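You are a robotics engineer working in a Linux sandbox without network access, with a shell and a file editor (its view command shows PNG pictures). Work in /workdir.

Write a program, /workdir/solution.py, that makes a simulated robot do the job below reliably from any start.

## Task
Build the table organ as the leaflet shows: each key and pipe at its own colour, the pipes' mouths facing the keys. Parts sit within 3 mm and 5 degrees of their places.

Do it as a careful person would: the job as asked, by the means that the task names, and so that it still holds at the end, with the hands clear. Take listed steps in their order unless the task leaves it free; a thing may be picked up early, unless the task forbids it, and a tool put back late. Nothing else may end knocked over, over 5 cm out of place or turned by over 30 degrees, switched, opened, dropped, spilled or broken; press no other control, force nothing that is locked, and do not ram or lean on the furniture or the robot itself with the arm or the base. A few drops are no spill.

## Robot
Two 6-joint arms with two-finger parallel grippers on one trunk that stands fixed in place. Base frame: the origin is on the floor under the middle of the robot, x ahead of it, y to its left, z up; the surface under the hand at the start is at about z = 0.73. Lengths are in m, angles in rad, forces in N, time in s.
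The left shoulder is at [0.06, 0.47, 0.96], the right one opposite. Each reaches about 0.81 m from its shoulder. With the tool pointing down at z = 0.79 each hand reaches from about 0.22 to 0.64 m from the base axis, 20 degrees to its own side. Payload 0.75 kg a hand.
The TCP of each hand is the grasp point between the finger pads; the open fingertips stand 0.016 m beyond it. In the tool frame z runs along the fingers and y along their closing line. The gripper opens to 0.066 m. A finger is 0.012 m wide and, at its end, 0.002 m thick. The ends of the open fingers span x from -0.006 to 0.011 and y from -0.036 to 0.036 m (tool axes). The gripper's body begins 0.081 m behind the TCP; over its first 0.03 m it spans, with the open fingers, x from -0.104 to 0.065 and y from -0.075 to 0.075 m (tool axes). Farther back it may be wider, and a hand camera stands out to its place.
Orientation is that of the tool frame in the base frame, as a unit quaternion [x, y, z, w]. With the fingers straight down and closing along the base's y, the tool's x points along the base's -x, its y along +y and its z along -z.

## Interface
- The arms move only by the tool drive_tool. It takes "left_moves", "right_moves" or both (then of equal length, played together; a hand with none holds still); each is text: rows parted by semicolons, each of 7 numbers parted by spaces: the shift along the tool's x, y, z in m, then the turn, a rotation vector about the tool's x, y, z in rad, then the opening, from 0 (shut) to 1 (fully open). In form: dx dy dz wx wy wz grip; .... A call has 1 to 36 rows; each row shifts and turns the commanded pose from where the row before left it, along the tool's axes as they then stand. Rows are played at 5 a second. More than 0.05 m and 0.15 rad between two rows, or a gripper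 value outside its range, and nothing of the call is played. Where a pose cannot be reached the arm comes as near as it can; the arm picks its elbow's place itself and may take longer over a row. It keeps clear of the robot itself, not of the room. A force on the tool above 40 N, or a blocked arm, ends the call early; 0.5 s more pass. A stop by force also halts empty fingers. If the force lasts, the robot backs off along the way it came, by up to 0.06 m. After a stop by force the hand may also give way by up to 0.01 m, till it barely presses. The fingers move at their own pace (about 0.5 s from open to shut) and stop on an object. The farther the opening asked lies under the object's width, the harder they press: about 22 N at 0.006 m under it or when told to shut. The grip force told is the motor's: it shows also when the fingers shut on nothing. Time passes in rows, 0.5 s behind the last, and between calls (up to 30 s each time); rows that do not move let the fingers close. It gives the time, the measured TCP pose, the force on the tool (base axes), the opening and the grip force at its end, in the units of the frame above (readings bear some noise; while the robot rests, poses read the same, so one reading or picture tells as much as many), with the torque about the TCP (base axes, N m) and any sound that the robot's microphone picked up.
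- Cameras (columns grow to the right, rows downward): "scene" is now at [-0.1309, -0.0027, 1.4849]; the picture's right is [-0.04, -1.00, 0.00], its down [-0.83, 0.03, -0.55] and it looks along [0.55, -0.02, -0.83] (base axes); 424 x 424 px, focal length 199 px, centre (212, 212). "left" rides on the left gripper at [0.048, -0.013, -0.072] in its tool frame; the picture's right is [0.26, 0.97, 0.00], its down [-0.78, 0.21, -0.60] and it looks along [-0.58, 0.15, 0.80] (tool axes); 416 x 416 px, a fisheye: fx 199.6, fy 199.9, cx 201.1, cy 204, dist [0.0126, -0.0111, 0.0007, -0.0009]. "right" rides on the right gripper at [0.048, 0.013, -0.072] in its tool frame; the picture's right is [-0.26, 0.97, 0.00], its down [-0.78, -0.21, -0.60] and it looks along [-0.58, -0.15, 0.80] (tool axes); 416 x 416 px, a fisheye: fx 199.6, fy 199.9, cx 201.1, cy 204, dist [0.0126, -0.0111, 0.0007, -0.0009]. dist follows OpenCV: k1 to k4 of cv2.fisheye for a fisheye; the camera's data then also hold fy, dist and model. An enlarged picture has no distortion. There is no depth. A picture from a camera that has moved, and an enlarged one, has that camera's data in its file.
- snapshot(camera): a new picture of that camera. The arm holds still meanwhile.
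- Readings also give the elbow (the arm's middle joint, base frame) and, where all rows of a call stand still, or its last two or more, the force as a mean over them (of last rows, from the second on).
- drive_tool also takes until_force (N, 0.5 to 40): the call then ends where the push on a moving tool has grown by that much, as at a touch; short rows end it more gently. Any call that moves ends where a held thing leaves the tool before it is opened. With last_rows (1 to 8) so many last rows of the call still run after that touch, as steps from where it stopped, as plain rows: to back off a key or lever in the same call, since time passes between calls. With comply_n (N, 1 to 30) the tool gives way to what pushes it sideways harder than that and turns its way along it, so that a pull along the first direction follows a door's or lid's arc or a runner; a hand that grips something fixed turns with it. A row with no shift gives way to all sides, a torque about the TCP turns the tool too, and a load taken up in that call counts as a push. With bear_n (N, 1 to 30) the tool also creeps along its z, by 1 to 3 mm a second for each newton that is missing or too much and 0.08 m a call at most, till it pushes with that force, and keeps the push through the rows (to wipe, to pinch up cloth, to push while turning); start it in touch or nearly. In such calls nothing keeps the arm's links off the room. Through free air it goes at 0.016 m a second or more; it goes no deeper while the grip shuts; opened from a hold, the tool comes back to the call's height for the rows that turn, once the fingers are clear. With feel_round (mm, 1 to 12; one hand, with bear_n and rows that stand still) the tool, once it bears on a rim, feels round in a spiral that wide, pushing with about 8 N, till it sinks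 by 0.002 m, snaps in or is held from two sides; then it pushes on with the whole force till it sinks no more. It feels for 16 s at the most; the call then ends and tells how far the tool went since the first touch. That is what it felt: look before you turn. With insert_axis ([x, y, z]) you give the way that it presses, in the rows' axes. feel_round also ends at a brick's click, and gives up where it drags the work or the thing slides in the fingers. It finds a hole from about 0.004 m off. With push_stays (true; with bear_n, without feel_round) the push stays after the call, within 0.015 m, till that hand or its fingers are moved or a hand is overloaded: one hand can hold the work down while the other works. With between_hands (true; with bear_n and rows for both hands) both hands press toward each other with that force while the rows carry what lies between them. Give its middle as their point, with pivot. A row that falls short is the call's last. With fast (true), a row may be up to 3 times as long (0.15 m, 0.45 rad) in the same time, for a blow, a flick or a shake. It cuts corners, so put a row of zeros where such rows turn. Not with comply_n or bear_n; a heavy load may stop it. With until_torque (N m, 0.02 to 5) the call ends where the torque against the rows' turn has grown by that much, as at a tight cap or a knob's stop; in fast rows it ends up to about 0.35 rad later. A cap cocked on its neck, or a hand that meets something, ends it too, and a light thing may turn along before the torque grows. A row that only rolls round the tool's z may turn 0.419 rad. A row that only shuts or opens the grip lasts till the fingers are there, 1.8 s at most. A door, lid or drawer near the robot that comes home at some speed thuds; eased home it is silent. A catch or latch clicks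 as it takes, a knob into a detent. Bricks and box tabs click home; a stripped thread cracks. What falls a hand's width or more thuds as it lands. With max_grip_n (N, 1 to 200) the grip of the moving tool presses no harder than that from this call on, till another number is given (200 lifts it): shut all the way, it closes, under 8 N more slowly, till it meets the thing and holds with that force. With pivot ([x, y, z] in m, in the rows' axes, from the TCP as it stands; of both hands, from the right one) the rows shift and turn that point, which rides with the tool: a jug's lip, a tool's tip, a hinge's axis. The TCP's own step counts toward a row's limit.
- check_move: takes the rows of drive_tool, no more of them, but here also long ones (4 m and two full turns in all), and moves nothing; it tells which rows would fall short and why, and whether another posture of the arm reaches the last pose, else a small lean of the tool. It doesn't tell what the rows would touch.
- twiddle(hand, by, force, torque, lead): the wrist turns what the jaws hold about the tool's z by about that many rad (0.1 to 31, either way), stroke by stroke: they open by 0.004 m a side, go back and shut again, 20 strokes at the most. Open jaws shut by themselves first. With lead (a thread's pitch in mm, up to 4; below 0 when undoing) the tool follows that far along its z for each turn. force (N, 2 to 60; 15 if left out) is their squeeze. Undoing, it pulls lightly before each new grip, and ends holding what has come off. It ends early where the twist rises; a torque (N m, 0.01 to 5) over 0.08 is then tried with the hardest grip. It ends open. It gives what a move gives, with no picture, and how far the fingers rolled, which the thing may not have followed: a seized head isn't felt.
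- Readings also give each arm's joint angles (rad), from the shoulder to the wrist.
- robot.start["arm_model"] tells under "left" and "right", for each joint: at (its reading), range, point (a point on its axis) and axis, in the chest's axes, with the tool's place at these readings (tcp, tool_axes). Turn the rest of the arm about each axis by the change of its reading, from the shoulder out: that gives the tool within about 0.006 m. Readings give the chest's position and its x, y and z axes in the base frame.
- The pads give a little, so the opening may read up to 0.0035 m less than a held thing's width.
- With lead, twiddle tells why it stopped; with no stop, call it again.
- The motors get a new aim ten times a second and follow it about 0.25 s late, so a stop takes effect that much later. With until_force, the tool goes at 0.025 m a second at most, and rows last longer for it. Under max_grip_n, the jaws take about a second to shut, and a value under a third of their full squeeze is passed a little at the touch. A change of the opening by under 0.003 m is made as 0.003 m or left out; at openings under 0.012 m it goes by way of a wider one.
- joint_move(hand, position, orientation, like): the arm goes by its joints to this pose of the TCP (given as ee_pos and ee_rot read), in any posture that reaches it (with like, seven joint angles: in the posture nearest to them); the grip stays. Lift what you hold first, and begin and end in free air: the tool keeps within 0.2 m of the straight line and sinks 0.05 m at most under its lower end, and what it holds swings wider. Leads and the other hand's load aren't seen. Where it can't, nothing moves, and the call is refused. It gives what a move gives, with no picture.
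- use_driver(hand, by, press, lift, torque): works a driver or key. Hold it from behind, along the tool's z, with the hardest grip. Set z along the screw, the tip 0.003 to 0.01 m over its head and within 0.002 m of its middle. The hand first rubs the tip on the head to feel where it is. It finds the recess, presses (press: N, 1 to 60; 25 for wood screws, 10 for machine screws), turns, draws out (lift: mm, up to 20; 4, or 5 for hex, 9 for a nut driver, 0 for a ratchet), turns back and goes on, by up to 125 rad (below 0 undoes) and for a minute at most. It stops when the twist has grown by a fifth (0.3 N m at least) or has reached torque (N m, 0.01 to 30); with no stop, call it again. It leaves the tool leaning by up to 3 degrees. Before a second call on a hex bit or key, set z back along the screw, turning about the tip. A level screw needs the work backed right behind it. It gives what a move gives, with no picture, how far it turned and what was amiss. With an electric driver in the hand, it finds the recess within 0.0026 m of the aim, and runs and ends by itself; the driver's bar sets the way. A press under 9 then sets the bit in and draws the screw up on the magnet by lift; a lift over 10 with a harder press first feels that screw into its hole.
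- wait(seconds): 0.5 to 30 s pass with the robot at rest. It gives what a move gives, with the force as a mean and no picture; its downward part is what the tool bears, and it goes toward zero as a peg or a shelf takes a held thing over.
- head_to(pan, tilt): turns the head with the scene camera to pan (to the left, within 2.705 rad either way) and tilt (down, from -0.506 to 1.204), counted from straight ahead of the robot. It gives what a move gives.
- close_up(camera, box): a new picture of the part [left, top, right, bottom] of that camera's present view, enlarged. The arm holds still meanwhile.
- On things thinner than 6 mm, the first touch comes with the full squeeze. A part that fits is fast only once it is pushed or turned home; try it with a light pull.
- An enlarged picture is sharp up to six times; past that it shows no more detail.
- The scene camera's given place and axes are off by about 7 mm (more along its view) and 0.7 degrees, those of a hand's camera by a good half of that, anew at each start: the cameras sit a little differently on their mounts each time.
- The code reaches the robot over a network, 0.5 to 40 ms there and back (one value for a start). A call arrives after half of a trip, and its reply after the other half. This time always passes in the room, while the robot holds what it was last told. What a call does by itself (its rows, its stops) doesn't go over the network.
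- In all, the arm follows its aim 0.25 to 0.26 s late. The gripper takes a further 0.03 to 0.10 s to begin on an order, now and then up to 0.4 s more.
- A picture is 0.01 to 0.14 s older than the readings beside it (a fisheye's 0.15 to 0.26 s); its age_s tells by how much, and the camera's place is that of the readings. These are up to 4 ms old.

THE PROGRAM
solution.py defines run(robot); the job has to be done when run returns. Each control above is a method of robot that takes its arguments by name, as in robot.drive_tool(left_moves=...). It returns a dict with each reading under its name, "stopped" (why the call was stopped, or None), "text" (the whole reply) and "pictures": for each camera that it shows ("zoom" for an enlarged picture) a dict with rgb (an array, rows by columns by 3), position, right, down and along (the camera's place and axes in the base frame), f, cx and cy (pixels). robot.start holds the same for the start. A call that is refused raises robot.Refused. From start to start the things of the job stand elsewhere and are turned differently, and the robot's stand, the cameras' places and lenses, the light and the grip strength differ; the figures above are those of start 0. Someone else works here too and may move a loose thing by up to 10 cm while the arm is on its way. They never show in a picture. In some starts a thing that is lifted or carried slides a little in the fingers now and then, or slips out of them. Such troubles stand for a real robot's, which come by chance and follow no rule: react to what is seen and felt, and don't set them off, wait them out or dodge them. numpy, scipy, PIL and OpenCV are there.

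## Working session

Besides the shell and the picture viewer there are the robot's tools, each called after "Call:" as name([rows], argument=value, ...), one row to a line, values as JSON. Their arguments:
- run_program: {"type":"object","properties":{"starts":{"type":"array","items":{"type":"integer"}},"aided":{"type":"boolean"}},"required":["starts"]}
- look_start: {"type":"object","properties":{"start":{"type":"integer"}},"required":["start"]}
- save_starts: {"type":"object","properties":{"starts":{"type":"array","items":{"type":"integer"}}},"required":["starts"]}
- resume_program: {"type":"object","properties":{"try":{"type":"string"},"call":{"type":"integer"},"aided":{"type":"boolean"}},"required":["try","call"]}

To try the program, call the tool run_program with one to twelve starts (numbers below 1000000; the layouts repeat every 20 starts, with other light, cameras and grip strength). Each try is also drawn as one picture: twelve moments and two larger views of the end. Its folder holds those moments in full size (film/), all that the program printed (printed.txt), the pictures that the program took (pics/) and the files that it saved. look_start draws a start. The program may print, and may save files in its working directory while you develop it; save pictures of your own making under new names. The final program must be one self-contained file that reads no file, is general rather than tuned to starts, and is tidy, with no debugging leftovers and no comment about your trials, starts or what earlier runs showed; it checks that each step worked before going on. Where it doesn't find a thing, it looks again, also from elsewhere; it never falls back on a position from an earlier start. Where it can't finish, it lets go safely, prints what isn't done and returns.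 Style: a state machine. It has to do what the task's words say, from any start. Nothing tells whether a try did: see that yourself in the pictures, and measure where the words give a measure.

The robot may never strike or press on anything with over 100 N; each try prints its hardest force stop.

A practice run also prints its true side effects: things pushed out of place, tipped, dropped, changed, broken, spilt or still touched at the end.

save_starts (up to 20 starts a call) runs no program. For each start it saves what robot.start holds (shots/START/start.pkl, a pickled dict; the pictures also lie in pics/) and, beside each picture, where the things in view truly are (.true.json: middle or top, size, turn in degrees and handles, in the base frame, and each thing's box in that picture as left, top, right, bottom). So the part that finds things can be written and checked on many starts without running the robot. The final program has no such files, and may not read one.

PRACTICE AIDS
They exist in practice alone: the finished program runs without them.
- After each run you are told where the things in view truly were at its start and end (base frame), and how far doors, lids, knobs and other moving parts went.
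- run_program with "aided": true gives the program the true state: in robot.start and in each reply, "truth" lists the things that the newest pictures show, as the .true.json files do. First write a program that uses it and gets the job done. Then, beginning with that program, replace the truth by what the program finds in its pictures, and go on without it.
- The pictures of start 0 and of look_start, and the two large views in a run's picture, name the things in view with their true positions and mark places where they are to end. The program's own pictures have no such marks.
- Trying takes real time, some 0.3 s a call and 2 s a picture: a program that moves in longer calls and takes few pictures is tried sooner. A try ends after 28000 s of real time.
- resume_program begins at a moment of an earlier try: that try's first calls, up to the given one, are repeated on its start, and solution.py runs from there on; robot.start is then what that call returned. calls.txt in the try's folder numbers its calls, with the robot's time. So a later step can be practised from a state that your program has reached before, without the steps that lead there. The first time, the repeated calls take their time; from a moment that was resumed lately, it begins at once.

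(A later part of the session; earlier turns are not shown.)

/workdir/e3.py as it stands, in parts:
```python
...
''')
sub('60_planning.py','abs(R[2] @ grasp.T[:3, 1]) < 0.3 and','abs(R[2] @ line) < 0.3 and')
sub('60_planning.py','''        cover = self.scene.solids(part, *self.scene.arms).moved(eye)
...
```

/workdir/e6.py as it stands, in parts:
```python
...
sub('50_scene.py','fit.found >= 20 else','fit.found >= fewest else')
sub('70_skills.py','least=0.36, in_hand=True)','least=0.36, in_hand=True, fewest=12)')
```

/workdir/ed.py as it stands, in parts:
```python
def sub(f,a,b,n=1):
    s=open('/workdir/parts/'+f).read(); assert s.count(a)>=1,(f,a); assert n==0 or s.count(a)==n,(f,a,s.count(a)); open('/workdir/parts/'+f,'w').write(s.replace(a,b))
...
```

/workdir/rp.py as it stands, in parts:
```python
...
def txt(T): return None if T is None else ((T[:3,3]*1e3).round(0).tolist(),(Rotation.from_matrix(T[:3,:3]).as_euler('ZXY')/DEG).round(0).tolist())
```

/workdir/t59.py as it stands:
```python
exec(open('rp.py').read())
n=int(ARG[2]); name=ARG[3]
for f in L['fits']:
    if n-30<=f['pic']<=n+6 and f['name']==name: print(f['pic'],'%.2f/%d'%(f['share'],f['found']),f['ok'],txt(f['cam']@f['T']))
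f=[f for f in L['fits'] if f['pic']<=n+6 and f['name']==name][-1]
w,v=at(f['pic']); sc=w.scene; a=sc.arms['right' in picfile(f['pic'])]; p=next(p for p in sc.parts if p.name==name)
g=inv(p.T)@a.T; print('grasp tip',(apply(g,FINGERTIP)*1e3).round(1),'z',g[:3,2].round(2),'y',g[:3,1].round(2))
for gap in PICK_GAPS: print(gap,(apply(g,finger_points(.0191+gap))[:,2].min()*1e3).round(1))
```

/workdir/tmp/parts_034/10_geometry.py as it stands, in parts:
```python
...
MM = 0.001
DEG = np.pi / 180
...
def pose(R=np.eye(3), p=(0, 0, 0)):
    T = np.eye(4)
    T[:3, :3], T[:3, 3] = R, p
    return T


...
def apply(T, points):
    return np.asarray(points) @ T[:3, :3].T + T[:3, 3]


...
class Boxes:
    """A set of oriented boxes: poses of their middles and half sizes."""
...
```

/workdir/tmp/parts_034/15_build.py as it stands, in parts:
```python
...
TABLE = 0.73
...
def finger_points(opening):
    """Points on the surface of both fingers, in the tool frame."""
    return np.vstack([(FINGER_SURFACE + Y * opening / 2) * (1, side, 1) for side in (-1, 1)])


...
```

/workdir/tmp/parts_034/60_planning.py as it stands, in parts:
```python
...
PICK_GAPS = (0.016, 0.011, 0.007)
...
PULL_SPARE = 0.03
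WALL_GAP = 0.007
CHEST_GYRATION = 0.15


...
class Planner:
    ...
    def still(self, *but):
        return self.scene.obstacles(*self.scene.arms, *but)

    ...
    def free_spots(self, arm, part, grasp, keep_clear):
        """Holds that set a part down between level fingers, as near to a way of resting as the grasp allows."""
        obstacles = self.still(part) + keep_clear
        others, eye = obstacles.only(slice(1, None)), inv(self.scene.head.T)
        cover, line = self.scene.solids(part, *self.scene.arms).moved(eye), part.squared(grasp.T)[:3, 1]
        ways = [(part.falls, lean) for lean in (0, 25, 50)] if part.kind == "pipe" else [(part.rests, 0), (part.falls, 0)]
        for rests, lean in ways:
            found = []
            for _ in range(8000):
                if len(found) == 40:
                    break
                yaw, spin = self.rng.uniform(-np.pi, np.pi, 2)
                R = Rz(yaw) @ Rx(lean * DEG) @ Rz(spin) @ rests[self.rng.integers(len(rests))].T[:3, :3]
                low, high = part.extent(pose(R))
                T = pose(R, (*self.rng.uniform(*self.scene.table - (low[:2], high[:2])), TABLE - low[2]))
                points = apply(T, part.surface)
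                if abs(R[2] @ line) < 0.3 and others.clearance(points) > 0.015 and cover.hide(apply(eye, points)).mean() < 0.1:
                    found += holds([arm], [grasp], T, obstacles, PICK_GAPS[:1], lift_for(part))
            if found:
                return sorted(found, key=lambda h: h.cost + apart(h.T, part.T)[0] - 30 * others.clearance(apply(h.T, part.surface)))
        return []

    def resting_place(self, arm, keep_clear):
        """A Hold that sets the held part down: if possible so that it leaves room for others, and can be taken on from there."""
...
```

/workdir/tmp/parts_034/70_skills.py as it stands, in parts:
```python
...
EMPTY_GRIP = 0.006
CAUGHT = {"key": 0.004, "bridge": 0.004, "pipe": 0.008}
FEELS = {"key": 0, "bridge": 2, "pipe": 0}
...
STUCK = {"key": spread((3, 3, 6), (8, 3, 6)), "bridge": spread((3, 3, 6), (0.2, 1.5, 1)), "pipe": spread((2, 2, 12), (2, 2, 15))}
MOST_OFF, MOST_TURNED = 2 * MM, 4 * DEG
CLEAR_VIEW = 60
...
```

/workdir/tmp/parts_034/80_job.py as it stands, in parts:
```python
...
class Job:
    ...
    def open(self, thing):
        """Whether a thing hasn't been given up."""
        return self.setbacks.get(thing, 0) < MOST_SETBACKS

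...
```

```bash
cd /workdir && awk '/\] pink pipe:/{f=1} f' runs/034_start201/full.txt | cut -c1-170 | head -40; echo; awk '/\] blue pipe:|\] purple pipe:/{f=1} f' runs/034_start202/full.txt | cut -c1-170 | grep -v onchest | head -70
```

```text
[1278 1236s] pink pipe: left tip[  0.   0. 114.] z[ 0.3  0.  -0.9] x[0.9 0.  0.3] q[0.3 0.3 2.  0.4 0.7 2.2] gap16 cost0.09
  closed [1295] w19.2 off [-0.  -0.6 -0.1 -0.2  0.2 -0.2]
  next [1298] left tip[  0.   0. 114.] z[ 0.3 -0.  -0.9] x[ 0.9 -0.   0.3] q[0.8 0.2 1.8 0.5 0.7 2. ] gap14 cost0.46 | right tip[ 0.  0. 74.] z[-0.8  0.  -0.6] x[-0.6  0.
  closed [1319] w19.2 off [ 0.3  0.8  0.3  0.6  0.1 -0.1]
  next [1328] right tip[-0.  0. 74.] z[-0.8 -0.  -0.6] x[-0.6 -0.   0.8] q[0.3 0.6 1.6 1.1 1.  1.2] gap14 cost0.63
   1336 [-1.3 -0.8 61. ] [-1.2 -0.7 61. ] rot [-0.1  0.1  0. ] 0.83 0.84 0.88 0.92 
   1341 [-0.2 -0.3 48.8] [-0.1 -0.3 48.8] rot [ 0.   0.2 -0. ] 0.85 0.86 0.94 0.94 
   1346 [-0.4  0.3 44.9] [-0.4  0.2 44.9] rot [ 0.2 -0.  -0.2] 0.83 0.83 0.91 0.91 
   1350 [-1.   0.5  8.4] [-0.9  0.6  8.4] rot [-0.1  0.2 -0.7] 0.97 0.88 0.81 0.89 
Setback: the pink pipe doesn't go in.
  next [1351] right tip[-0. -0. 74.] z[-0.8  0.  -0.6] x[-0.6 -0.   0.8] q[0.3 0.6 1.6 1.1 1.  1.2] gap14 cost1.88
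   1355 [ 0.1  0.3 62.6] [ 0.1  0.3 62.6] rot [ 0.   0.  -0.2] 0.84 0.84 0.94 0.91 
   1360 [-0.7 -0.3 49.7] [-0.6 -0.4 49.7] rot [0.3 0.1 0.2] 0.95 0.88 0.89 0.93 
   1364 [ 0.4 -1.5 44.4] [ 0.3 -1.3 44.4] rot [-0.5 -0.2 -0.1] 0.85 0.85 0.93 0.91 
   1368 [ 0.5 -1.6 44. ] [ 0.4 -1.3 44. ] rot [-0.5 -0.2 -0.1] 0.84 0.84 0.92 0.89 
   1373 [ 0.1  0.8 45.9] [ 0.   0.8 45.9] rot [ 0.1 -0.   0.2] 0.83 0.83 0.94 0.91 
   1377 [-0.7  0.5  8.5] [-0.8  1.1  8.4] rot [-1.1 -0.3 -0.9] 0.91 0.86 0.85 0.86 
Setback: the pink pipe doesn't go in.
  next [1378] right tip[-0. -0. 74.] z[-0.8  0.  -0.6] x[-0.6 -0.   0.8] q[0.3 0.6 1.6 1.1 1.  1.1] gap14 cost3.13
   1382 [ 0.5  1.2 62.6] [ 0.3  1.3 62.6] rot [-0.2 -0.3 -0.5] 0.96 0.89 0.95 0.91 
   1387 [ 0.9  1.3 48.6] [ 0.8  1.2 48.6] rot [ 0.1 -0.2 -0.2] 0.95 0.88 0.85 0.93 
   1392 [-0.1  0.6 45.6] [-0.1  0.5 45.6] rot [0.2 0.  0.1] 0.95 0.88 0.88 0.91 
   1396 [-1.   0.3  8.5] [-1.1  1.   8.4] rot [-1.4 -0.3 -1.4] 0.88 0.85 0.74 0.84 
Setback: the pink pipe doesn't go in.
  next [1397] right tip[-0. -0. 74.] z[-0.8  0.  -0.6] x[-0.6 -0.   0.8] q[0.3 0.6 1.6 1.1 1.  1.1] gap14 cost4.39
   1401 [-0.3 -1.7 62. ] [-0.5 -1.7 62. ] rot [-0.1 -0.5  0. ] 0.84 0.83 0.91 0.89 
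   1405 [-0.8 -0.2 49.2] [-0.7 -0.3 49.2] rot [ 0.1  0.2 -0. ] 0.83 0.82 0.92 0.91 
   1410 [-0.4 -0.1 45.3] [-0.3 -0.2 45.3] rot [ 0.1  0.1 -0. ] 0.80 0.82 0.90 0.90 
   1414 [0.  0.3 1. ] [0.1 0.3 1. ] rot [-0.2  0.1 -0.3] 0.98 0.88 0.84 0.90 
   onchest 1418 pink pipe [-0.   0.   0.2  0.2  0.3 -0.3] 0.90/111 0.89/110 
   onchest 1423 red pipe [ 0.1  0.2  0.2 -0.2  0.1 -0. ] 0.84/121 0.84/121 
   onchest 1423 orange pipe [ 0.1  0.1  0.  -0.2  0.1 -0.6] 0.72/98 0.74/100 
   onchest 1423 yellow pipe [ 0.1  0.2  0.2 -0.   0.1  0.6] 0.84/108 0.82/107 
   onchest 1423 green pipe [ 0.1  0.2  0.2 -0.1  0.1  0.9] 0.80/100 0.79/99 
   onchest 1423 teal pipe [ 0.1  0.1  0.1 -0.2  0.2  0.3] 0.78/73 0.79/84 
   onchest 1423 blue pipe [ 0.   0.   0.  -0.2  0.2 -0. ] 0.81/59 0.81/59 
   onchest 1423 purple pipe [-0.1  0.   0.  -0.2 -0.1 -1.2] 0.87/61 0.87/62 
   onchest 1423 pink pipe [ 0.2  0.1  0.2 -0.3  0.2 -0.8] 0.85/74 0.85/74 
The organ is built.
real 1620s cpu 193s

[1171 1120s] blue pipe: left tip[  0.   0. 129.] z[ 0.3  0.  -0.9] x[0.9 0.  0.3] q[0.3 0.4 1.8 0.3 0.8 2.2] gap16 cost0.09
  closed [1188] w20.9 off [ 0.2 -0.4 -0.4  0.3  0.  -0.5]
  next [1191] left tip[ -0.   0. 128.] z[ 0.3  0.  -0.9] x[0.9 0.  0.3] q[1.  0.3 1.6 0.4 0.7 2.3] gap14 cost0.45 | right tip[ 0.  0. 89.] z[-0.8  0.  -0.6] x[-0.6  0.   
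  closed [1210] w20.9 off [-0.   0.6 -0.   0.1  0.   0.3]
  next [1219] right tip[-0.  0. 89.] z[-0.8 -0.  -0.6] x[-0.6  0.   0.8] q[0.5 0.8 1.1 1.  0.9 1.6] gap14 cost0.60
   1226 [-2.2 -1.9 62.5] [-2.3 -2.  62.5] rot [ 0.2 -0.2  0.3] 0.85 0.85 0.97 0.84 
   1230 [ 0.3  3.9 52.6] [ 0.4  3.6 52.6] rot [0.7 0.1 0.1] 0.98 0.97 0.98 0.83 
   1235 [-0.1  0.4 45.5] [-0.1  0.3 45.5] rot [ 0.2  0.1 -0.2] 0.98 0.92 0.97 0.82 
   1239 [-0.9  0.3  8.2] [-0.9  0.7  8.2] rot [-0.7 -0.1 -1. ] 0.99 0.94 0.94 0.77 
Setback: the blue pipe doesn't go in.
  next [1240] right tip[-0. -0. 89.] z[-0.8  0.  -0.6] x[-0.6 -0.   0.8] q[0.5 0.8 1.1 1.  0.9 1.6] gap14 cost1.86
   1244 [-0.   0.7 63.8] [-0.   0.7 63.8] rot [ 0.  -0.  -0.3] 0.98 0.87 0.94 0.84 
   1248 [ 0.4  0.7 48.3] [ 0.3  0.6 48.3] rot [ 0.2 -0.1 -0. ] 0.98 0.91 0.97 0.81 
   1252 [ 0.1  1.7 45.8] [ 0.   1.4 45.8] rot [ 0.4 -0.2 -0. ] 0.98 0.92 0.97 0.83 
   1257 [-1.5 -0.  44.7] [-1.4  0.  44.7] rot [-0.1  0.2 -0.2] 0.98 0.93 0.97 0.82 
   1262 [-0.1 -1.2 44.1] [-0.1 -1.3 44.1] rot [0.1 0.1 0.1] 0.98 0.91 0.98 0.82 
   1267 [-0.4 -0.7 45.5] [-0.3 -0.7 45.5] rot [-0.   0.1  0.3] 0.98 0.91 0.96 0.84 
   1271 [-0.6  0.3  8. ] [-0.9  0.6  8. ] rot [-0.6 -0.5 -0.6] 0.98 0.95 0.96 0.77 
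[1278 1222s] purple pipe: left tip[  0.   0. 118.] z[ 0.3  0.  -0.9] x[0.9 0.  0.3] q[-0.1  0.3  1.9  0.4  1.   1.2] gap16 cost0.09
  closed [1296] w20.2 off [-0.2  0.2  0.6 -0.1  0.1 -0.3]
  next [1299] left tip[  0.   0. 118.] z[ 0.3 -0.  -0.9] x[ 0.9 -0.   0.3] q[0.8 0.2 1.8 0.7 0.8 2.4] gap14 cost0.44 | right tip[ 0.  0. 79.] z[-0.8  0.  -0.6] x[-0.6  0.
  closed [1320] w20.2 off [ 0.8 -0.8  0.6 -0.2 -0.2  0.2]
  next [1329] right tip[-1.  0. 78.] z[-0.8  0.  -0.6] x[-0.6 -0.   0.8] q[0.5 0.8 1.3 1.  0.9 1.5] gap14 cost0.59
   1335 [-1.9 -1.6 62. ] [-1.9 -1.6 62. ] rot [-0.1  0.1  0.1] 0.98 0.91 0.91 0.68 
   1339 [-0.1  0.3 48.7] [-0.1  0.2 48.7] rot [ 0.2  0.  -0. ] 0.98 0.89 0.94 0.68 
   1343 [ 0.1  0.2 45.5] [ 0.1  0.1 45.5] rot [ 0.2  0.  -0.1] 0.98 0.94 0.95 0.67 
   1347 [-0.6  0.5  8.4] [-0.8  0.9  8.4] rot [-0.8 -0.5 -0.9] 0.96 0.90 0.95 0.75 
Setback: the purple pipe doesn't go in.
  next [1348] right tip[-1. -0. 78.] z[-0.8  0.  -0.6] x[-0.6 -0.   0.8] q[0.5 0.8 1.3 1.1 0.9 1.4] gap14 cost1.87
   1352 [-0.3  0.5 64.5] [-0.4  0.6 64.5] rot [-0.2 -0.2 -0.2] 0.98 0.89 0.95 0.69 
   1356 [-0.  -0.6 49.2] [-0.1 -0.5 49.2] rot [-0.1 -0.2  0.3] 0.98 0.93 0.95 0.68 
   1360 [ 0.8 -0.2 44.2] [ 0.7 -0.2 44.2] rot [-0.  -0.2  0.3] 0.98 0.92 0.96 0.66 
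   1364 [-0.4  0.6  8.3] [-0.7  1.   8.3] rot [-0.9 -0.6 -1.2] 0.97 0.87 0.95 0.74 
Setback: the purple pipe doesn't go in.
  next [1365] right tip[-2. -0. 78.] z[-0.8  0.  -0.6] x[-0.6 -0.   0.8] q[0.5 0.8 1.3 1.1 0.9 1.4] gap14 cost3.11
   1369 [-1.  -0.5 63.9] [-1.  -0.3 63.9] rot [-0.4  0.1  0.1] 0.98 0.93 0.95 0.68 
   1373 [-0.1  0.5 49. ] [-0.1  0.4 49. ] rot [ 0.1  0.1 -0.1] 0.98 0.95 0.97 0.68 
   1377 [-0.2  0.7 45.3] [-0.1  0.7 45.3] rot [ 0.1  0.1 -0.1] 0.98 0.93 0.98 0.70 
   1381 [-0.7  0.8  8.2] [-0.7  0.9  8.2] rot [-0.2  0.  -0.9] 0.98 0.89 0.97 0.74 
Setback: the purple pipe doesn't go in.
  next [1382] right tip[-2. -0. 78.] z[-0.8  0.  -0.6] x[-0.6 -0.   0.8] q[ 0.8  0.4  2.1  2.3  0.7 -0.4] gap14 cost0.33 | left tip[  3.   0. 117.] z[ 0.9  0.  -0.3] x[-0
  closed [1402] w20.2 off [ 1.  -0.5 -0.1 -0.3 -0.5  0.4]
  next [1410] left tip[  3.   0. 116.] z[ 0.9  0.  -0.3] x[-0.3  0.  -0.9] q[ 0.6  0.4  1.7  1.3  1.2 -1.8] gap14 cost0.50 | right tip[ 0.  0. 79.] z[-0.9  0.  -0.4] x[-0
  REFUSED 1412 joint_move it found no way there; nothing moved
  closed [1435] w20.2 off [-0.   0.8  0.1 -0.4 -0.   0.3]
  next [1443] right tip[-0. -0. 79.] z[-0.9 -0.  -0.4] x[-0.4  0.   0.9] q[0.4 0.8 1.4 1.4 1.  1.1] gap14 cost0.76
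   1451 [-2.7 -5.  60.5] [-2.8 -4.8 60.5] rot [-0.5 -0.2  0.5] 0.77 0.76 0.91 0.70 
   1455 [ 0.8 -1.5 47.8] [ 0.8 -1.3 47.8] rot [-0.4 -0.   0.3] 0.80 0.80 0.95 0.68 
   1460 [-0.1  0.4 45.6] [-0.1  0.2 45.6] rot [ 0.3 -0.  -0.1] 0.84 0.85 0.95 0.69 
   1464 [-0.7 -0.   0.1] [-0.5  0.1  0.1] rot [-0.3  0.4 -0.2] 0.99 0.86 0.91 0.68 
[1471 1408s] pink pipe: left tip[  0.   0. 114.] z[ 0.3  0.  -0.9] x[0.9 0.  0.3] q[0.2 0.3 1.9 0.4 0.8 1.8] gap16 cost0.09
  closed [1488] w19.1 off [-0.7  1.4  0.2 -0.3 -0.  -0.2]
  next [1491] left tip[ -1.   0. 113.] z[ 0.3 -0.  -0.9] x[0.9 0.  0.3] q[ 1.2  0.2  2.3 -2.3  0.8 -1.9] gap14 cost0.46 | right tip[ 0.  0. 74.] z[-0.8  0.  -0.6] x[-0.6 
  closed [1515] w19.1 off [ 0.3 -0.4  0.3  0.2 -0.   0.4]
  next [1525] right tip[-0. -0. 74.] z[-0.8 -0.  -0.6] x[-0.6  0.   0.8] q[0.4 0.7 1.4 1.  0.9 1.4] gap14 cost0.61
   1535 [-3.9 -2.6 63.5] [-3.9 -2.4 63.5] rot [-0.4 -0.1  0.4] 0.99 0.86 0.83 0.82 
   1539 [-0.4 -0.7 48. ] [-0.4 -0.6 48. ] rot [-0.1 -0.  -0.3] 0.98 0.88 0.83 0.85 
   1544 [ 0.5  0.8 44.6] [ 0.5  0.7 44.6] rot [0.2 0.  0.1] 0.98 0.88 0.76 0.81 
   1548 [0.3 0.1 1.2] [0.4 0.2 1.2] rot [-0.1  0.1 -0.2] 0.98 0.86 0.80 0.79 
The organ is built.
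real 1728s cpu 182s
```

```bash
cd /workdir && cat parts/40_arm.py
```

```text
# ---------------------------------------------------------------- moving an arm

READING_STEP = 2 * np.pi / 4096
FRICTION = np.array([1.5, 1.1, 2.0, 3.0, 6.0, 3.0]) * 1e-3
FRICTION_PER_LOAD = np.array([0, 1.7, 1.6, 0, 0, 0]) * 1e-3
SAG_PER_LOAD = np.array([0, 2.95, 1.8, 0, 5.0, 0]) * 1e-3
LONGEST_MOVE = np.array([0.7, 0.7, 0.7, 1.0, 0.9, 1.8])
STRAIGHT_WRIST = 0.15
STRAIGHT_ELBOW = 0.25
FOLDED = (-0.6, 1.9, 0.0, 1.2, 0.0)


class Trouble(Exception):
    """A step didn't work."""


def allowed(q, margin=0.0):
    return bool((q > LOWEST - margin).all() and (q < HIGHEST + margin).all())


def partway(a, b, t):
    """Joint angles between two others, kept off the straight wrist, where a pose doesn't tell the two rolls apart."""
    q = a + (b - a) * t
    q[4] = np.copysign(max(abs(q[4]), STRAIGHT_WRIST), q[4])
    return q


def gravity_load(side, q):
    """Rough torques (N m) that the arm's weight puts on its joints."""
    shoulder, (elbow, wrist, T) = shoulder_of(side), chain(side, q)
    across, forearm = Rz(SIDES[side] * q[0]) @ Y, (wrist - elbow) / FOREARM
    roll = SIDES[side] * forearm
    pitch = Rotation.from_rotvec(q[3] * roll).apply(across)
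    joints = ((shoulder, Z), (shoulder, across), (elbow, across), (wrist, roll), (wrist, pitch), (wrist, SIDES[side] * T[:3, 2]))
    weights = ((1, 10, (shoulder + elbow) / 2), (2, 8, (elbow + wrist) / 2), (5, 9, apply(T, (-0.02, 0, -0.12))))
    return np.array([sum(w * np.cross(axis, Z) @ (centre - point) for last, w, centre in weights if j <= last)
                     for j, (point, axis) in enumerate(joints)])


def limb_box(a, b):
    return Boxes([pose(Rotation.align_vectors([b - a], [Z])[0].as_matrix(), (a + b) / 2)],
                 [(0.85 * LIMB_RADIUS, 0.85 * LIMB_RADIUS, np.linalg.norm(b - a) / 2)])


def arm_boxes(side, q, opening):
    elbow, wrist, T = chain(side, q)
    return (HAND_BODY + finger_boxes(opening)).moved(T) + limb_box(shoulder_of(side), elbow) + limb_box(elbow, wrist)


def arm_room(side, q, points, obstacles, limit):
    """The clearance of the forearm and of points that ride with the tool, also from each other."""
    elbow, wrist, T = chain(side, q)
    bones, along = np.linspace(elbow, wrist, 11), (wrist - elbow) / FOREARM
    outer = apply(T, points[points[:, 2] > -0.146]) - elbow
    aside = np.linalg.norm(outer - np.clip(outer @ along, 0, FOREARM - 0.04)[:, None] * along, axis=1)
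    return min(obstacles.clearance(apply(T, points), limit), obstacles.clearance(bones, limit + LIMB_RADIUS) - LIMB_RADIUS,
               3 * (aside.min() - LIMB_RADIUS))


class Arm:
    """One arm. Its joint angles q are the readings plus the calibrated offsets."""

    def __init__(self, robot, side):
        self.robot, self.side = robot, side
        self.mount = CAMERA_MOUNTS[side]
        self.offset, self.trim = np.zeros(6), np.zeros((2, 6))
        self.read = self.command = np.array(robot.start[side + "_joint angles"])[JOINTS] + READING_STEP / 2
        self.opening = self.width = robot.start[side + "_gripper_width"]
        self.way, self.settled = np.zeros(6), True
        self.part = self.grasp = self.planned = None
        self.learnt_at = self.read

    @property
    def q(self):
        return self.read + self.offset

    @property
    def T(self):
        return tool_at(self.side, self.q)

    def boxes(self):
        return arm_boxes(self.side, self.q, self.width)

    def points(self):
        """Points of the hand and of what it holds, in the tool frame."""
        load = [apply(inv(self.grasp), self.part.surface)] if self.part else []
        return np.vstack([HAND_POINTS, finger_points(self.width)] + load)

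    def note(self, reply):
        self.read = np.array(reply[self.side + "_joint angles"])[JOINTS] + READING_STEP / 2
        self.width = reply[self.side + "_gripper_width"]
        if self.part:
            self.part.T = self.T @ inv(self.grasp)

    def nearby(self, T, like):
        return [q for q in postures(self.side, T) if np.abs(q - like).max() < 1.3 and allowed(q, RESERVE)]

    def solve(self, T, like=None):
        """The joint angles for T that are nearest to like, or to the present ones."""
        like = self.q if like is None else like
        found = self.nearby(T, like)
        if not found:
            raise Trouble(f"the {self.side} arm can't reach there")
        return min(found, key=lambda q: np.abs(q - like).sum())

    def aim(self, q, way):
        """The command that brings the joints to rest at q when each arrives in its direction way."""
        load = gravity_load(self.side, q)
        lead = way * (FRICTION + FRICTION_PER_LOAD * np.abs(load)) - SAG_PER_LOAD * load
        command = q - self.offset + lead + self.trim[(way > 0).astype(int), range(6)]
        return np.clip(command, LOWEST - 1.3 * RESERVE, HIGHEST + 1.3 * RESERVE)

    def move(self, q, way=None, splits=4):
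        """One move by the joints, toward q. If it is refused, it is made in halves, and a short one as a row."""
        before = self.q
        way = np.where(q > before, 1.0, -1.0) if way is None else way
        command = self.aim(q, way)
        T = tool_at(self.side, command)
        try:
            reply = self.robot.joint_move(hand=self.side, position=T[:3, 3].tolist(), like=np.insert(command, 2, 0).tolist(),
                                          orientation=Rotation.from_matrix(T[:3, :3]).as_quat().tolist())
        except self.robot.Refused as refusal:
            if np.abs(q - before).max() < 0.15:
                self.drive([command])
            elif splits:
                self.move(partway(before, q, 0.5), splits=splits - 1)
                self.move(q, way, splits - 1)
            else:
                raise Trouble(f"a move of the {self.side} arm was refused: {refusal}")
        else:
            self.arrive(reply, command)
        self.way = way
        if np.abs(q - self.q).max() > 0.08:
            raise Trouble(f"the {self.side} arm fell short")

    def arrive(self, reply, command):
        self.note(reply)
        self.command, self.settled = self.read if reply["stopped"] else command, False
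        if reply["stopped"]:
            raise Trouble(f"the {self.side} arm was stopped: {reply['stopped']}")

    def unlock(self):
        """Frees an elbow that has passed through its straight posture, which only one long move does."""
        if self.q[2] < STRAIGHT_ELBOW:
            self.move(np.r_[self.q[0], FOLDED], splits=0)

    def settle(self):
        if not self.settled:
            self.note(self.robot.wait(seconds=0.5))
            self.settled = True

    def step(self, q, way=None):
        """Moves to q and comes to rest. What a joint misses by is learnt for its next move in that direction."""
        before = self.q
        self.move(q, way)
        self.settle()
        learn = np.flatnonzero(self.way * (self.q - before) > (3e-3 if way is None else -1e-3))
        gain = 0.5 if np.abs(q - self.learnt_at).max() < 0.1 else 0.8
        self.trim[(self.way[learn] > 0).astype(int), learn] += gain * (q - self.q)[learn]
        self.trim, self.learnt_at = np.clip(self.trim, -0.02, 0.02), q

    def follow(self, path):
        for q in path:
            start = self.q
            count = max(1, int(np.ceil(np.abs((q - start) / LONGEST_MOVE).max())))
            for k in range(1, count):
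                self.move(partway(start, q, k / count))
            self.move(q)

    def way_between(self, start, end):
        """The direction in which each joint turns, all in all, when the tool goes from start to end."""
        q = self.solve(start)
        return np.where(self.solve(end, q) > q, 1.0, -1.0)

    def approach(self, T, direction, way):
        """Comes to T with every joint arriving in its direction way, which makes small corrections exact."""
        q = self.solve(T)
        behind = way * (q - self.q)
        if (behind < np.where(way == self.way, -0.4e-3, 2e-3)).any():
            self.move(self.solve(shift(*-0.004 * direction) @ T, q) - 4e-3 * way)
        self.step(q, way)

    def drive(self, commands):
        """Plays rows through the given joint commands."""
        poses = [tool_at(self.side, self.command)]
        for T in (tool_at(self.side, c) for c in commands):
            last, count = poses[-1], int(max(np.array(apart(poses[-1], T)) / (0.04, 0.12))) + 1
            poses += [between(last, T, k / count) for k in range(1, count + 1)]
        grip = min(self.opening / FULL_OPENING, 1)
        rows = [" ".join(f"{v:.6f}" for v in (*to_twist(inv(A) @ B), grip)) for A, B in zip(poses, poses[1:])]
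        self.arrive(self.robot.drive_tool(**{self.side + "_moves": "; ".join(rows)}), commands[-1])

    def glide(self, goal, pace=0.012, way=None):
        """A straight move of the tool to goal, by at most pace a row."""
        start, q = self.T, self.q
        distance, angle = apart(start, goal)
        count = int(np.clip(np.ceil(max(distance / pace, angle / 0.08)), 1, 30))
        path = [q] + [q := self.solve(between(start, goal, k / count), q) for k in range(1, count + 1)]
        ways = [np.where(b > a, 1.0, -1.0) if way is None else way for a, b in zip(path, path[1:])]
        self.way = ways[-1]
        self.drive([self.aim(q, w) for q, w in zip(path, ways[:1] + ways)])

    def feel_in(self):
        """Presses the held part down and feels round until it sinks."""
        reply = self.robot.drive_tool(**{self.side + "_moves": "0 0 0 0 0 0 0; 0 0 0 0 0 0 0"}, bear_n=10, feel_round=3,
                                      insert_axis=(-Z @ self.T[:3, :3]).tolist())
        self.note(reply)
        if reply["stopped"]:
            self.command = self.read
        self.drive([self.aim(self.solve(raised(self.T, -0.002)), self.way)] * 2)

    def grip(self, opening):
        self.opening = min(opening, FULL_OPENING)
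        self.drive([self.command] * 2)
```

```bash
cd /workdir && cat > t60.py <<'E'
import glob,re,numpy as np,collections
rows=[]
for f in sorted(glob.glob('runs/0[23]*_start*/full.txt')):
    L=open(f).read().splitlines(); cur=None; hold=''
    for i,l in enumerate(L):
        m=re.match(r'\[\d+ \d+s\] (\w+ \w+):',l)
        if m: cur=m[1]
        if l.startswith('  next'): hold=l
        m=re.match(r'   (\d+) \[(.*?)\] \[(.*?)\] rot \[(.*?)\]',l)
        if m and cur and i+1<len(L) and not re.match(r'   \d+ \[',L[i+1]):
            a,b=np.array(m[2].split(),float),np.array(m[3].split(),float); z=max(a[2],b[2])
            kind='pipe' if cur.endswith('pipe') else 'key' if cur.endswith('key') else 'bridge'
            if z<20 or "go in" in L[i+1]: rows.append((kind,z,f[5:17],m[1],cur,a[:2],b[:2],L[i+1][:75].strip()))
for k in('pipe','key','bridge'):
    R=[r for r in rows if r[0]==k]; print(k,len(R),sum('go in' in r[-1] for r in R),np.histogram([r[1] for r in R],[-9,1,2,3,4,6,8,9,12,20,99])[0])
    for r in R:
        if r[1]>(5 if k=='pipe' else 3.5) and (k!='pipe' or 'go in' not in r[-1] or r[1]>9): print('  ',*r[1:])
E
python t60.py | cut -c1-170
```

```text
pipe 688 46 [529  76   9   5   8  13  20   8  13   7]
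   12.0 021_start29/ 875 orange pipe [1.8 0.2] [ 1.5 -0. ] Setback: the orange pipe doesn't go in.
   12.5 021_start29/ 913 orange pipe [ 2.2 -0.5] [1.8 0.5] Setback: the orange pipe doesn't go in.
   13.9 021_start29/ 937 orange pipe [1.1 0.2] [ 1.1 -0.1] Setback: the orange pipe doesn't go in.
   9.4 021_start29/ 1001 yellow pipe [-1.8 -1.4] [-1.4 -0.5] Setback: the yellow pipe doesn't go in.
   39.5 022_start44/ 1105 orange pipe [3.8 8.1] [3.6 7.4] Setback: the orange pipe doesn't go in.
   40.5 022_start44/ 1124 orange pipe [14.6 16.5] [12.8 14.4] Setback: the orange pipe doesn't go in.
   28.7 022_start44/ 1205 orange pipe [2.9 1.9] [3.1 2.1] Setback: the orange pipe doesn't go in.
   5.5 022_start51/ 902 red pipe [0.1 0.4] [-0.1  0.4] onchest 906 red pipe [ 0.   0.5 -1.2  0.2 -0.3 -0.8] 0.81/131 0.81/134
   11.1 029_start64/ 1020 red pipe [0.6 0.7] [0.6 0.4] Setback: the red pipe doesn't go in.
   5.1 029_start69/ 910 yellow pipe [ 0.1 -0.6] [ 0.2 -0.3] onchest 914 yellow pipe [ 0.1 -0.2  0.2  0.  -0.3  0.6] 0.94/124 0.93/12
   8.0 029_start78/ 1287 blue pipe [-1.1  1.1] [-1.3  1.1] onchest 1291 blue pipe [-0.1 -0.1  0.1  0.4 -0.4 -0.1] 0.91/109 0.91/109
   14.3 030_start82/ 1498 orange pipe [ 1.8 -1.3] [ 1.8 -1.6] Setback: the orange pipe doesn't go in.
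   7.9 030_start83/ 941 yellow pipe [1. 1.] [1.1 1.4] onchest 945 yellow pipe [-0.  -0.2  0.2 -2.4  1.4  1.1] 0.86/132 0.86/13
   12.6 030_start87/ 994 yellow pipe [0.5 2.2] [0.3 1.5] Setback: the yellow pipe doesn't go in.
   11.9 030_start88/ 917 red pipe [0.8 1.7] [0.5 1.1] Setback: the red pipe doesn't go in.
   12.3 030_start88/ 936 red pipe [0.8 1.5] [0.7 1. ] Setback: the red pipe doesn't go in.
   9.5 030_start88/ 954 red pipe [0.9 1.4] [0.7 1.1] Setback: the red pipe doesn't go in.
   12.5 030_start88/ 973 red pipe [0.8 1.5] [0.6 1.1] Setback: the red pipe doesn't go in.
   32.2 030_start92/ 1303 yellow pipe [-2.4 -2. ] [-1.6 -1.3] Setback: the yellow pipe doesn't go in.
   33.1 030_start92/ 1323 yellow pipe [ 0.3 -2.4] [ 0.9 -1.5] Setback: the yellow pipe doesn't go in.
   32.6 030_start92/ 1342 yellow pipe [2.4 1.5] [4.1 0.2] Setback: the yellow pipe doesn't go in.
   29.1 030_start92/ 1406 green pipe [-0.4 -1.9] [-1.1 -1.8] Setback: the green pipe doesn't go in.
   11.3 030_start93/ 947 red pipe [0.9 4.9] [0.9 4.4] Setback: the red pipe doesn't go in.
   6.4 030_start93/ 969 red pipe [1.1 0.3] [0.8 0.2] nofit 973 chest 0.41 44
   13.5 030_start93/ 1020 red pipe [-0.4  1.4] [-0.2  1.6] Setback: the red pipe doesn't go in.
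   13.3 030_start93/ 1039 red pipe [-0.1  1. ] [0.  1.2] Setback: the red pipe doesn't go in.
   13.8 030_start93/ 1057 red pipe [-0.1  1.2] [0.  1.1] Setback: the red pipe doesn't go in.
   12.3 030_start93/ 1115 orange pipe [0.4 1.4] [0.3 1.5] Setback: the orange pipe doesn't go in.
   12.3 030_start93/ 1132 orange pipe [0.3 1.2] [0.2 1.4] Setback: the orange pipe doesn't go in.
   6.9 030_start96/ 1054 orange pipe [-0.1  0.2] [-0.1  0.2] onchest 1058 orange pipe [ 0.   0.1  0.5  0.4 -0.   0.6] 0.96/130 0.95/1
   7.3 030_start97/ 1067 red pipe [0.5 0.4] [0.4 0.1] onchest 1071 red pipe [-0.1 -0.1  0.8 -0.1  0.5 -0.5] 0.89/149 0.86/144
   10.1 031_start100 1401 orange pipe [ 0.7 -2.6] [ 0.7 -2.1] Setback: the orange pipe doesn't go in.
   9.9 031_start100 1592 yellow pipe [ 1.6 -0.5] [ 1.4 -0.9] Setback: the yellow pipe doesn't go in.
   7.8 031_start101 1154 blue pipe [-0.5  0.3] [-0.8  0.9] onchest 1158 blue pipe [-0.  -0.5  0.1 -1.8 -1.1 -1.5] 0.93/143 0.94/145
   9.2 031_start107 725 green pipe [-0.4  0.9] [-0.6  0.4] Setback: the green pipe doesn't go in.
   7.6 031_start112 1173 teal pipe [-1.4  1. ] [-1.   1.2] onchest 1177 teal pipe [-0.1 -0.  -0.2 -0.3  0.2 -1.1] 0.88/117 0.87/116
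   7.8 032_start105 908 yellow pipe [0.3 0.8] [0.4 1.2] onchest 912 yellow pipe [ 0.2  0.1 -0.7  0.7 -0.5 -0. ] 0.74/110 0.61/90
   7.6 032_start110 955 green pipe [-0.6  0.6] [-0.3  1.1] onchest 959 green pipe [ 0.1 -0.2 -0.2 -0.   0.3 -0.4] 0.88/128 0.87/127
   5.3 032_start129 1079 green pipe [-4.1 -2.7] [-3.6 -2.2] onchest 1083 green pipe [ 0.1  0.3  0.1 -0.4 -0.1  2.7] 0.77/123 0.78/12
   5.9 032_start129 1133 green pipe [-5.4 -1.9] [-4.9 -1.8] nofit 1137 green pipe 0.48 69
   8.0 032_start158 1075 green pipe [-1.1 -0.6] [-1.4 -1. ] onchest 1079 green pipe [-0.1 -0.1  0.9  1.1 -1.5  1.7] 0.89/131 0.91/13
   7.2 032_start158 1163 green pipe [-1.1 -0.4] [-0.4  0.1] straightened [1165] red pipe right tip[  0.   0. 193.] z[-0.6  0.  -0.8]
   7.2 033_start174 1041 orange pipe [-1.4 -1.1] [-1.4 -1.2] onchest 1045 orange pipe [-0.3  0.2 -0.4 -0.2 -0.   0. ] 0.88/132 0.88/1
   7.1 033_start174 1133 yellow pipe [-0.9 -0.5] [-1.  -0.7] onchest 1137 yellow pipe [-0.1 -0.  -0.2 -0.1  0.   0.6] 0.86/118 0.86/1
   14.2 033_start180 1175 teal pipe [58.  0.] [46.3 -0.2] Setback: the teal pipe doesn't go in.
   6.2 033_start189 896 orange pipe [ 0.6 -0.5] [0.6 0. ] onchest 900 orange pipe [ 0.4 -0.  -1.  -2.5 -1.   0.7] 0.66/79 0.67/82
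   5.3 033_start198 1335 pink pipe [11.3 -2.1] [10.8 -2.2] Setback: the yellow pipe has to be set in anew.
   8.0 034_start202 1271 blue pipe [-0.6  0.3] [-0.9  0.6] onchest 1275 blue pipe [-0.  -0.   0.5  0.6  0.3 -0.7] 0.96/121 0.95/120
   7.9 034_start217 1186 purple pipe [-0.6  0.8] [-0.6  1.4] onchest 1190 purple pipe [ 0.  -0.3 -0.9  0.2  0.4 -1.7] 0.85/96 0.88/10
key 611 15 [512  64   2   2   0   1   0   4  26   0]
   12.8 021_start38/ 235 orange key [-4.1 -2.4] [-3.9 -2.4] Setback: the orange key doesn't go in.
   12.6 022_start44/ 451 blue key [-1.4  5.3] [-1.4  5.3] Setback: the blue key doesn't go in.
   17.3 022_start46/ 170 red key [ 0.  -0.7] [ 0.1 -0.7] Setback: the red key isn't in the hand as it should be.
   16.7 022_start46/ 189 red key [-0.3  0.2] [-0.3  0.2] Setback: the red key isn't in the hand as it should be.
   16.7 022_start46/ 207 red key [-0.1  0.1] [-0.1  0.1] Setback: the red key isn't in the hand as it should be.
   17.0 022_start46/ 638 green key [-0.8  0.1] [-0.9  0.1] nofit 642 green key 0.37 22
   18.3 022_start54/ 282 red key [-0.9 -0.6] [-0.9 -0.6] Setback: the red key isn't in the hand as it should be.
   18.8 022_start54/ 445 orange key [-0.5 -0.5] [-0.6 -0.5] nofit 448 orange key 0.49 40
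   11.8 022_start54/ 805 purple key [-1.2 -0.7] [-1.2 -0.9] Setback: the purple key doesn't go in.
   19.7 022_start59/ 194 red key [-1.  -1.1] [-1.1 -1.1] nofit 199 red key 0.37 41
   16.8 022_start59/ 199 red key [ 0.7 -0.7] [ 0.7 -0.7] nofit 203 red key 0.31 40
   17.9 029_start71/ 724 purple key [-0.2 -0.1] [-0.3 -0.1] nofit 728 purple key 0.35 38
   14.8 030_start81/ 119 red key [-2.3 -3.8] [-1.9 -4.1] Setback: the red key doesn't go in.
   10.8 030_start81/ 142 red key [-2.9  1.8] [-3.1  1.8] Setback: the red key doesn't go in.
   12.2 030_start81/ 160 red key [-1.7  1.3] [-1.7  1.2] Setback: the red key doesn't go in.
   18.1 030_start87/ 196 red key [-0.   0.3] [0.1 0.3] nofit 200 red key 0.40 56
   14.6 030_start87/ 254 orange key [-1.7  1. ] [-1.7  0.7] Setback: the orange key doesn't go in.
   17.1 030_start95/ 161 red key [ 0.1 -0.4] [ 0.1 -0.4] nofit 165 red key 0.31 31
   15.3 030_start96/ 319 yellow key [-0.6  0.1] [-0.  -0.2] Setback: the yellow key doesn't go in.
   12.4 031_start101 122 red key [-2.8 -2.1] [-2.9 -2.1] Setback: the red key doesn't go in.
   6.8 031_start103 330 green key [ 1.7 -0. ] [ 1.2 -0.1] Setback: the green key doesn't go in.
   17.7 031_start109 570 purple key [0.7 0.4] [0.7 0.4] nofit 574 purple key 0.40 50
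   17.9 031_start111 428 yellow key [0.3 0.5] [-0.3 -0.2] Setback: the yellow key doesn't go in.
   19.4 031_start112 231 red key [1.7 0.9] [1.7 0.9] nofit 236 red key 0.32 43
   17.2 032_start104 522 purple key [-0.4 -0.3] [-0.4 -0.3] nofit 526 purple key 0.32 45
   10.9 032_start105 421 blue key [-1.1  1.5] [-0.9  1.5] Setback: the blue key doesn't go in.
   16.4 033_start160 364 blue key [0.5 0.5] [0.3 0.5] Setback: the blue key isn't in the hand as it should be.
   16.7 033_start160 382 blue key [0.3 0.7] [0.4 0.7] Setback: the blue key isn't in the hand as it should be.
   12.7 033_start167 241 orange key [-0.8  1.4] [-0.7  1.2] Setback: the orange key doesn't go in.
   11.2 033_start180 312 teal key [ 0.9 -0.4] [ 0.8 -0.4] Setback: the teal key doesn't go in.
   14.0 034_start208 127 red key [-1.8  0. ] [-2.  -0.2] Setback: the red key doesn't go in.
bridge 191 9 [106  30   8   2   1   2  14  22   5   1]
   9.8 021_start30/ 801 key rail [-0.8  2.6] [-0.9  1.1] Setback: the key rail doesn't go in.
   8.8 022_start44/ 607 key rail [-0.3  0.2] [-0.3  0.4] Setback: the key rail doesn't go in.
   9.0 022_start44/ 634 key rail [-0.3  0.5] [-0.3  0.2] Setback: the key rail doesn't go in.
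   8.7 022_start44/ 656 key rail [-0.3  0.2] [-0.3  0.3] Setback: the key rail doesn't go in.
   8.9 022_start44/ 782 pipe rack [-0.6  0.8] [-0.6  0.9] Setback: the pipe rack doesn't go in.
   10.8 029_start60/ 608 key rail [ 1.1 -1.2] [ 1.1 -0.4] STOPPED 609 drive_tool stopped in row 2 (right hand): it sank and bears a
   9.3 029_start66/ 757 pipe rack [0.8 1.1] [0.8 1. ] STOPPED 758 drive_tool stopped in row 2 (left hand): it sank and bears ag
   11.2 030_start81/ 735 key rail [0.9 0.5] [0.9 1.3] STOPPED 736 drive_tool stopped in row 2 (left hand): it sank and bears ag
   8.6 030_start85/ 528 key rail [-0.2  0.4] [-0.2  0.3] STOPPED 529 drive_tool stopped in row 2 (right hand): it sank and bears a
   9.0 030_start85/ 592 pipe rack [-0.7  0.7] [-0.7  0.8] STOPPED 593 drive_tool stopped in row 2 (right hand): it sank and bears a
   10.0 030_start87/ 690 key rail [-0.5  0.7] [-0.5  3.9] STOPPED 691 drive_tool stopped in row 2 (right hand): it sank and bears a
   8.9 030_start90/ 579 key rail [-0.6  0.1] [-0.6  0.8] STOPPED 580 drive_tool stopped in row 2 (right hand): it sank and bears a
   8.8 030_start93/ 623 pipe rack [-0.6  0.6] [-0.6  0.8] STOPPED 624 drive_tool stopped in row 2 (right hand): it sank and bears a
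   5.3 030_start97/ 587 key rail [-0.1  0.6] [-0.1 -0.2] Setback: the key rail doesn't go in.
   19.7 031_start100 711 pipe rack [-7.2 -5. ] [-4.5  4.2] Setback: the pipe rack doesn't go in.
   20.2 031_start100 751 pipe rack [-2.7 -9.8] [0.3 6.1] Setback: the pipe rack doesn't go in.
   18.6 031_start100 2559 key rail [0.4 0.4] [0.3 2.1] nofit 2564 key rail 0.36 36
   14.0 031_start100 2564 key rail [10.6  0.8] [10.6 -0.2] nofit 2569 key rail 0.31 33
   15.9 031_start100 2574 key rail [-0.1 -0.5] [-0.1 -1.1] nofit 2579 key rail 0.36 39
   15.0 031_start100 2579 key rail [ 0.4 -0.2] [ 0.4 -0.5] nofit 2583 key rail 0.40 37
   9.6 031_start100 2583 key rail [ 0.3 -1.3] [ 0.3 -1.7] nofit 2588 key rail 0.46 42
   7.4 031_start100 2588 key rail [-1.6 -1.7] [-1.6  0.2] nofit 2593 key rail 0.34 30
   7.4 031_start100 2593 key rail [-2.  -2.8] [-2.1  2.4] Setback: the key rail doesn't go in.
   10.1 031_start101 629 key rail [0.7 0.5] [0.7 1. ] STOPPED 630 drive_tool stopped in row 2 (left hand): it sank and bears ag
   9.8 031_start103 667 key rail [-1.3  0.4] [-1.2  2.6] STOPPED 668 drive_tool stopped in row 2 (right hand): it sank and bears a
   3.9 031_start103 672 key rail [-0.4  0.9] [-0.4 -0.5] onchest 676 key rail [ 2.7 -0.8  3.6  0.  -0.6 -0.1] 0.76/158 0.90/189 B
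   9.1 031_start107 633 pipe rack [-0.7  0.8] [-0.7  0.6] STOPPED 634 drive_tool stopped in row 2 (right hand): it sank and bears a
   8.9 031_start108 597 pipe rack [-0.6  1. ] [-0.6  0.6] STOPPED 598 drive_tool stopped in row 2 (right hand): it sank and bears a
   9.3 031_start109 718 key rail [-0.   0.7] [-0.   0.7] STOPPED 719 drive_tool stopped in row 2 (right hand): it sank and bears a
   9.0 031_start111 807 key rail [-0.4  0.2] [-0.4  0.6] STOPPED 808 drive_tool stopped in row 2 (left hand): it sank and bears ag
   9.0 031_start112 745 key rail [-0.5  0.5] [-0.5  0.6] STOPPED 746 drive_tool stopped in row 2 (right hand): it sank and bears a
   8.9 031_start114 836 key rail [-0.8  0.5] [-0.8  1.1] STOPPED 837 drive_tool stopped in row 2 (left hand): it sank and bears ag
   9.6 031_start118 646 pipe rack [-1. -0.] [-1.  -3.4] STOPPED 647 drive_tool stopped in row 2 (right hand): it sank and bears a
   8.8 032_start116 634 key rail [0.7 0.7] [ 0.7 -0.4] STOPPED 635 drive_tool stopped in row 2 (left hand): it sank and bears ag
   8.8 032_start134 859 key rail [-0.6  0.6] [-0.6  0.8] STOPPED 860 drive_tool stopped in row 2 (left hand): it sank and bears ag
   8.8 033_start160 735 key rail [ 0.7 -0.4] [ 0.7 -0.5] STOPPED 736 drive_tool stopped in row 2 (right hand): it sank and bears a
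   8.8 033_start163 848 pipe rack [0.7 0.7] [0.7 1. ] STOPPED 849 drive_tool stopped in row 2 (left hand): it sank and bears ag
   9.3 033_start169 656 key rail [-0.2  0.3] [-0.2  0.6] STOPPED 657 drive_tool stopped in row 2 (right hand): it sank and bears a
   9.5 033_start169 720 pipe rack [0.5 1. ] [0.5 0.3] STOPPED 721 drive_tool stopped in row 2 (right hand): it sank and bears a
   11.0 033_start179 644 key rail [1.1 2.7] [1.1 0.2] STOPPED 645 drive_tool stopped in row 2 (left hand): it sank and bears ag
   9.9 033_start179 705 pipe rack [-0.6  0.6] [-0.6  3.5] STOPPED 706 drive_tool stopped in row 2 (right hand): it sank and bears a
   8.9 033_start180 677 pipe rack [ 0.6 -0.6] [ 0.6 -0.5] STOPPED 678 drive_tool stopped in row 2 (right hand): it sank and bears a
   10.5 033_start189 633 key rail [1. 0.] [1.  1.1] STOPPED 634 drive_tool stopped in row 2 (right hand): it sank and bears a
   10.1 034_start201 614 key rail [0.9 0.6] [0.9 0.7] STOPPED 615 drive_tool stopped in row 2 (left hand): it sank and bears ag
   8.9 034_start204 601 key rail [-0.5  0.6] [-0.5  0.1] STOPPED 602 drive_tool stopped in row 2 (right hand): it sank and bears a
   9.0 034_start218 665 key rail [-0.4  0.3] [-0.4  0.3] STOPPED 666 drive_tool stopped in row 2 (left hand): it sank and bears ag
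```

```bash
cd /workdir && python - <<'E'
exec(open('ed.py').read())
sub('70_skills.py','"pipe": 0.008}','"pipe": 0.009}')
sub('70_skills.py','MOST_OFF, MOST_TURNED = 2 * MM, 4 * DEG','MOST_OFF, MOST_TURNED = 2 * MM, 3 * DEG')
sub('60_planning.py','''        """Holds that set a part down between level fingers, as near to a way of resting as the grasp allows."""
        obstacles = self.still(part) + keep_clear
''','''        """Holds that set a part down between level fingers, as near to a way of resting and to the table as the grasp allows."""
        obstacles, fingers = self.still(part) + keep_clear, apply(grasp.T, finger_points(grasp.width + PICK_GAPS[0]))
''')
sub('60_planning.py','''                T = pose(R, (*self.rng.uniform(*self.scene.table - (low[:2], high[:2])), TABLE - low[2]))
''','''                lowest = np.clip((fingers @ R[2]).min() - 0.002, low[2] - MOST_DROP, low[2])
                T = pose(R, (*self.rng.uniform(*self.scene.table - (low[:2], high[:2])), TABLE - lowest))
''')
sub('60_planning.py','WALL_GAP = 0.007\n','WALL_GAP = 0.007\nMOST_DROP = 0.008\n')
E
cat >> t59.py <<'E'
sc.table=np.array([(.275,-.68),(.72,.61)]); a.part=p; a.grasp=g; a.width=.0191
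t=time.time(); h=w.planner.resting_place(a,Boxes()); print(txt(h.T),h.cost,time.time()-t)
E
python t59.py 34.214 258 "orange key" | tail -1; cat parts/30_vision.py | head -5; cat parts/00_head.py
```

```text
([322.0, -554.0, 732.0], [153.0, 0.0, 0.0]) 0.7199999999999992 0.5651345252990723
# ---------------------------------------------------------------- seeing

def tone(rgb):
    """Two log colour ratios and the log brightness of white-balanced colours."""
    r, g, b = np.moveaxis(np.log(np.asarray(rgb, np.float32) + 0.03), -1, 0)
"""Builds the table organ in the leaflet's order: keys, key rail, pipe rack, tall pipes, short pipes.

The head camera finds the parts. The hand cameras measure each part against the fingers and against
the chest, so that the soft arms are steered by what is seen. The job runs as a state machine.
"""
from copy import copy
from functools import cache
from itertools import permutations, product

import cv2
import numpy as np
from scipy.optimize import least_squares
from scipy.spatial.transform import Rotation
from scipy.stats import siegelslopes
```

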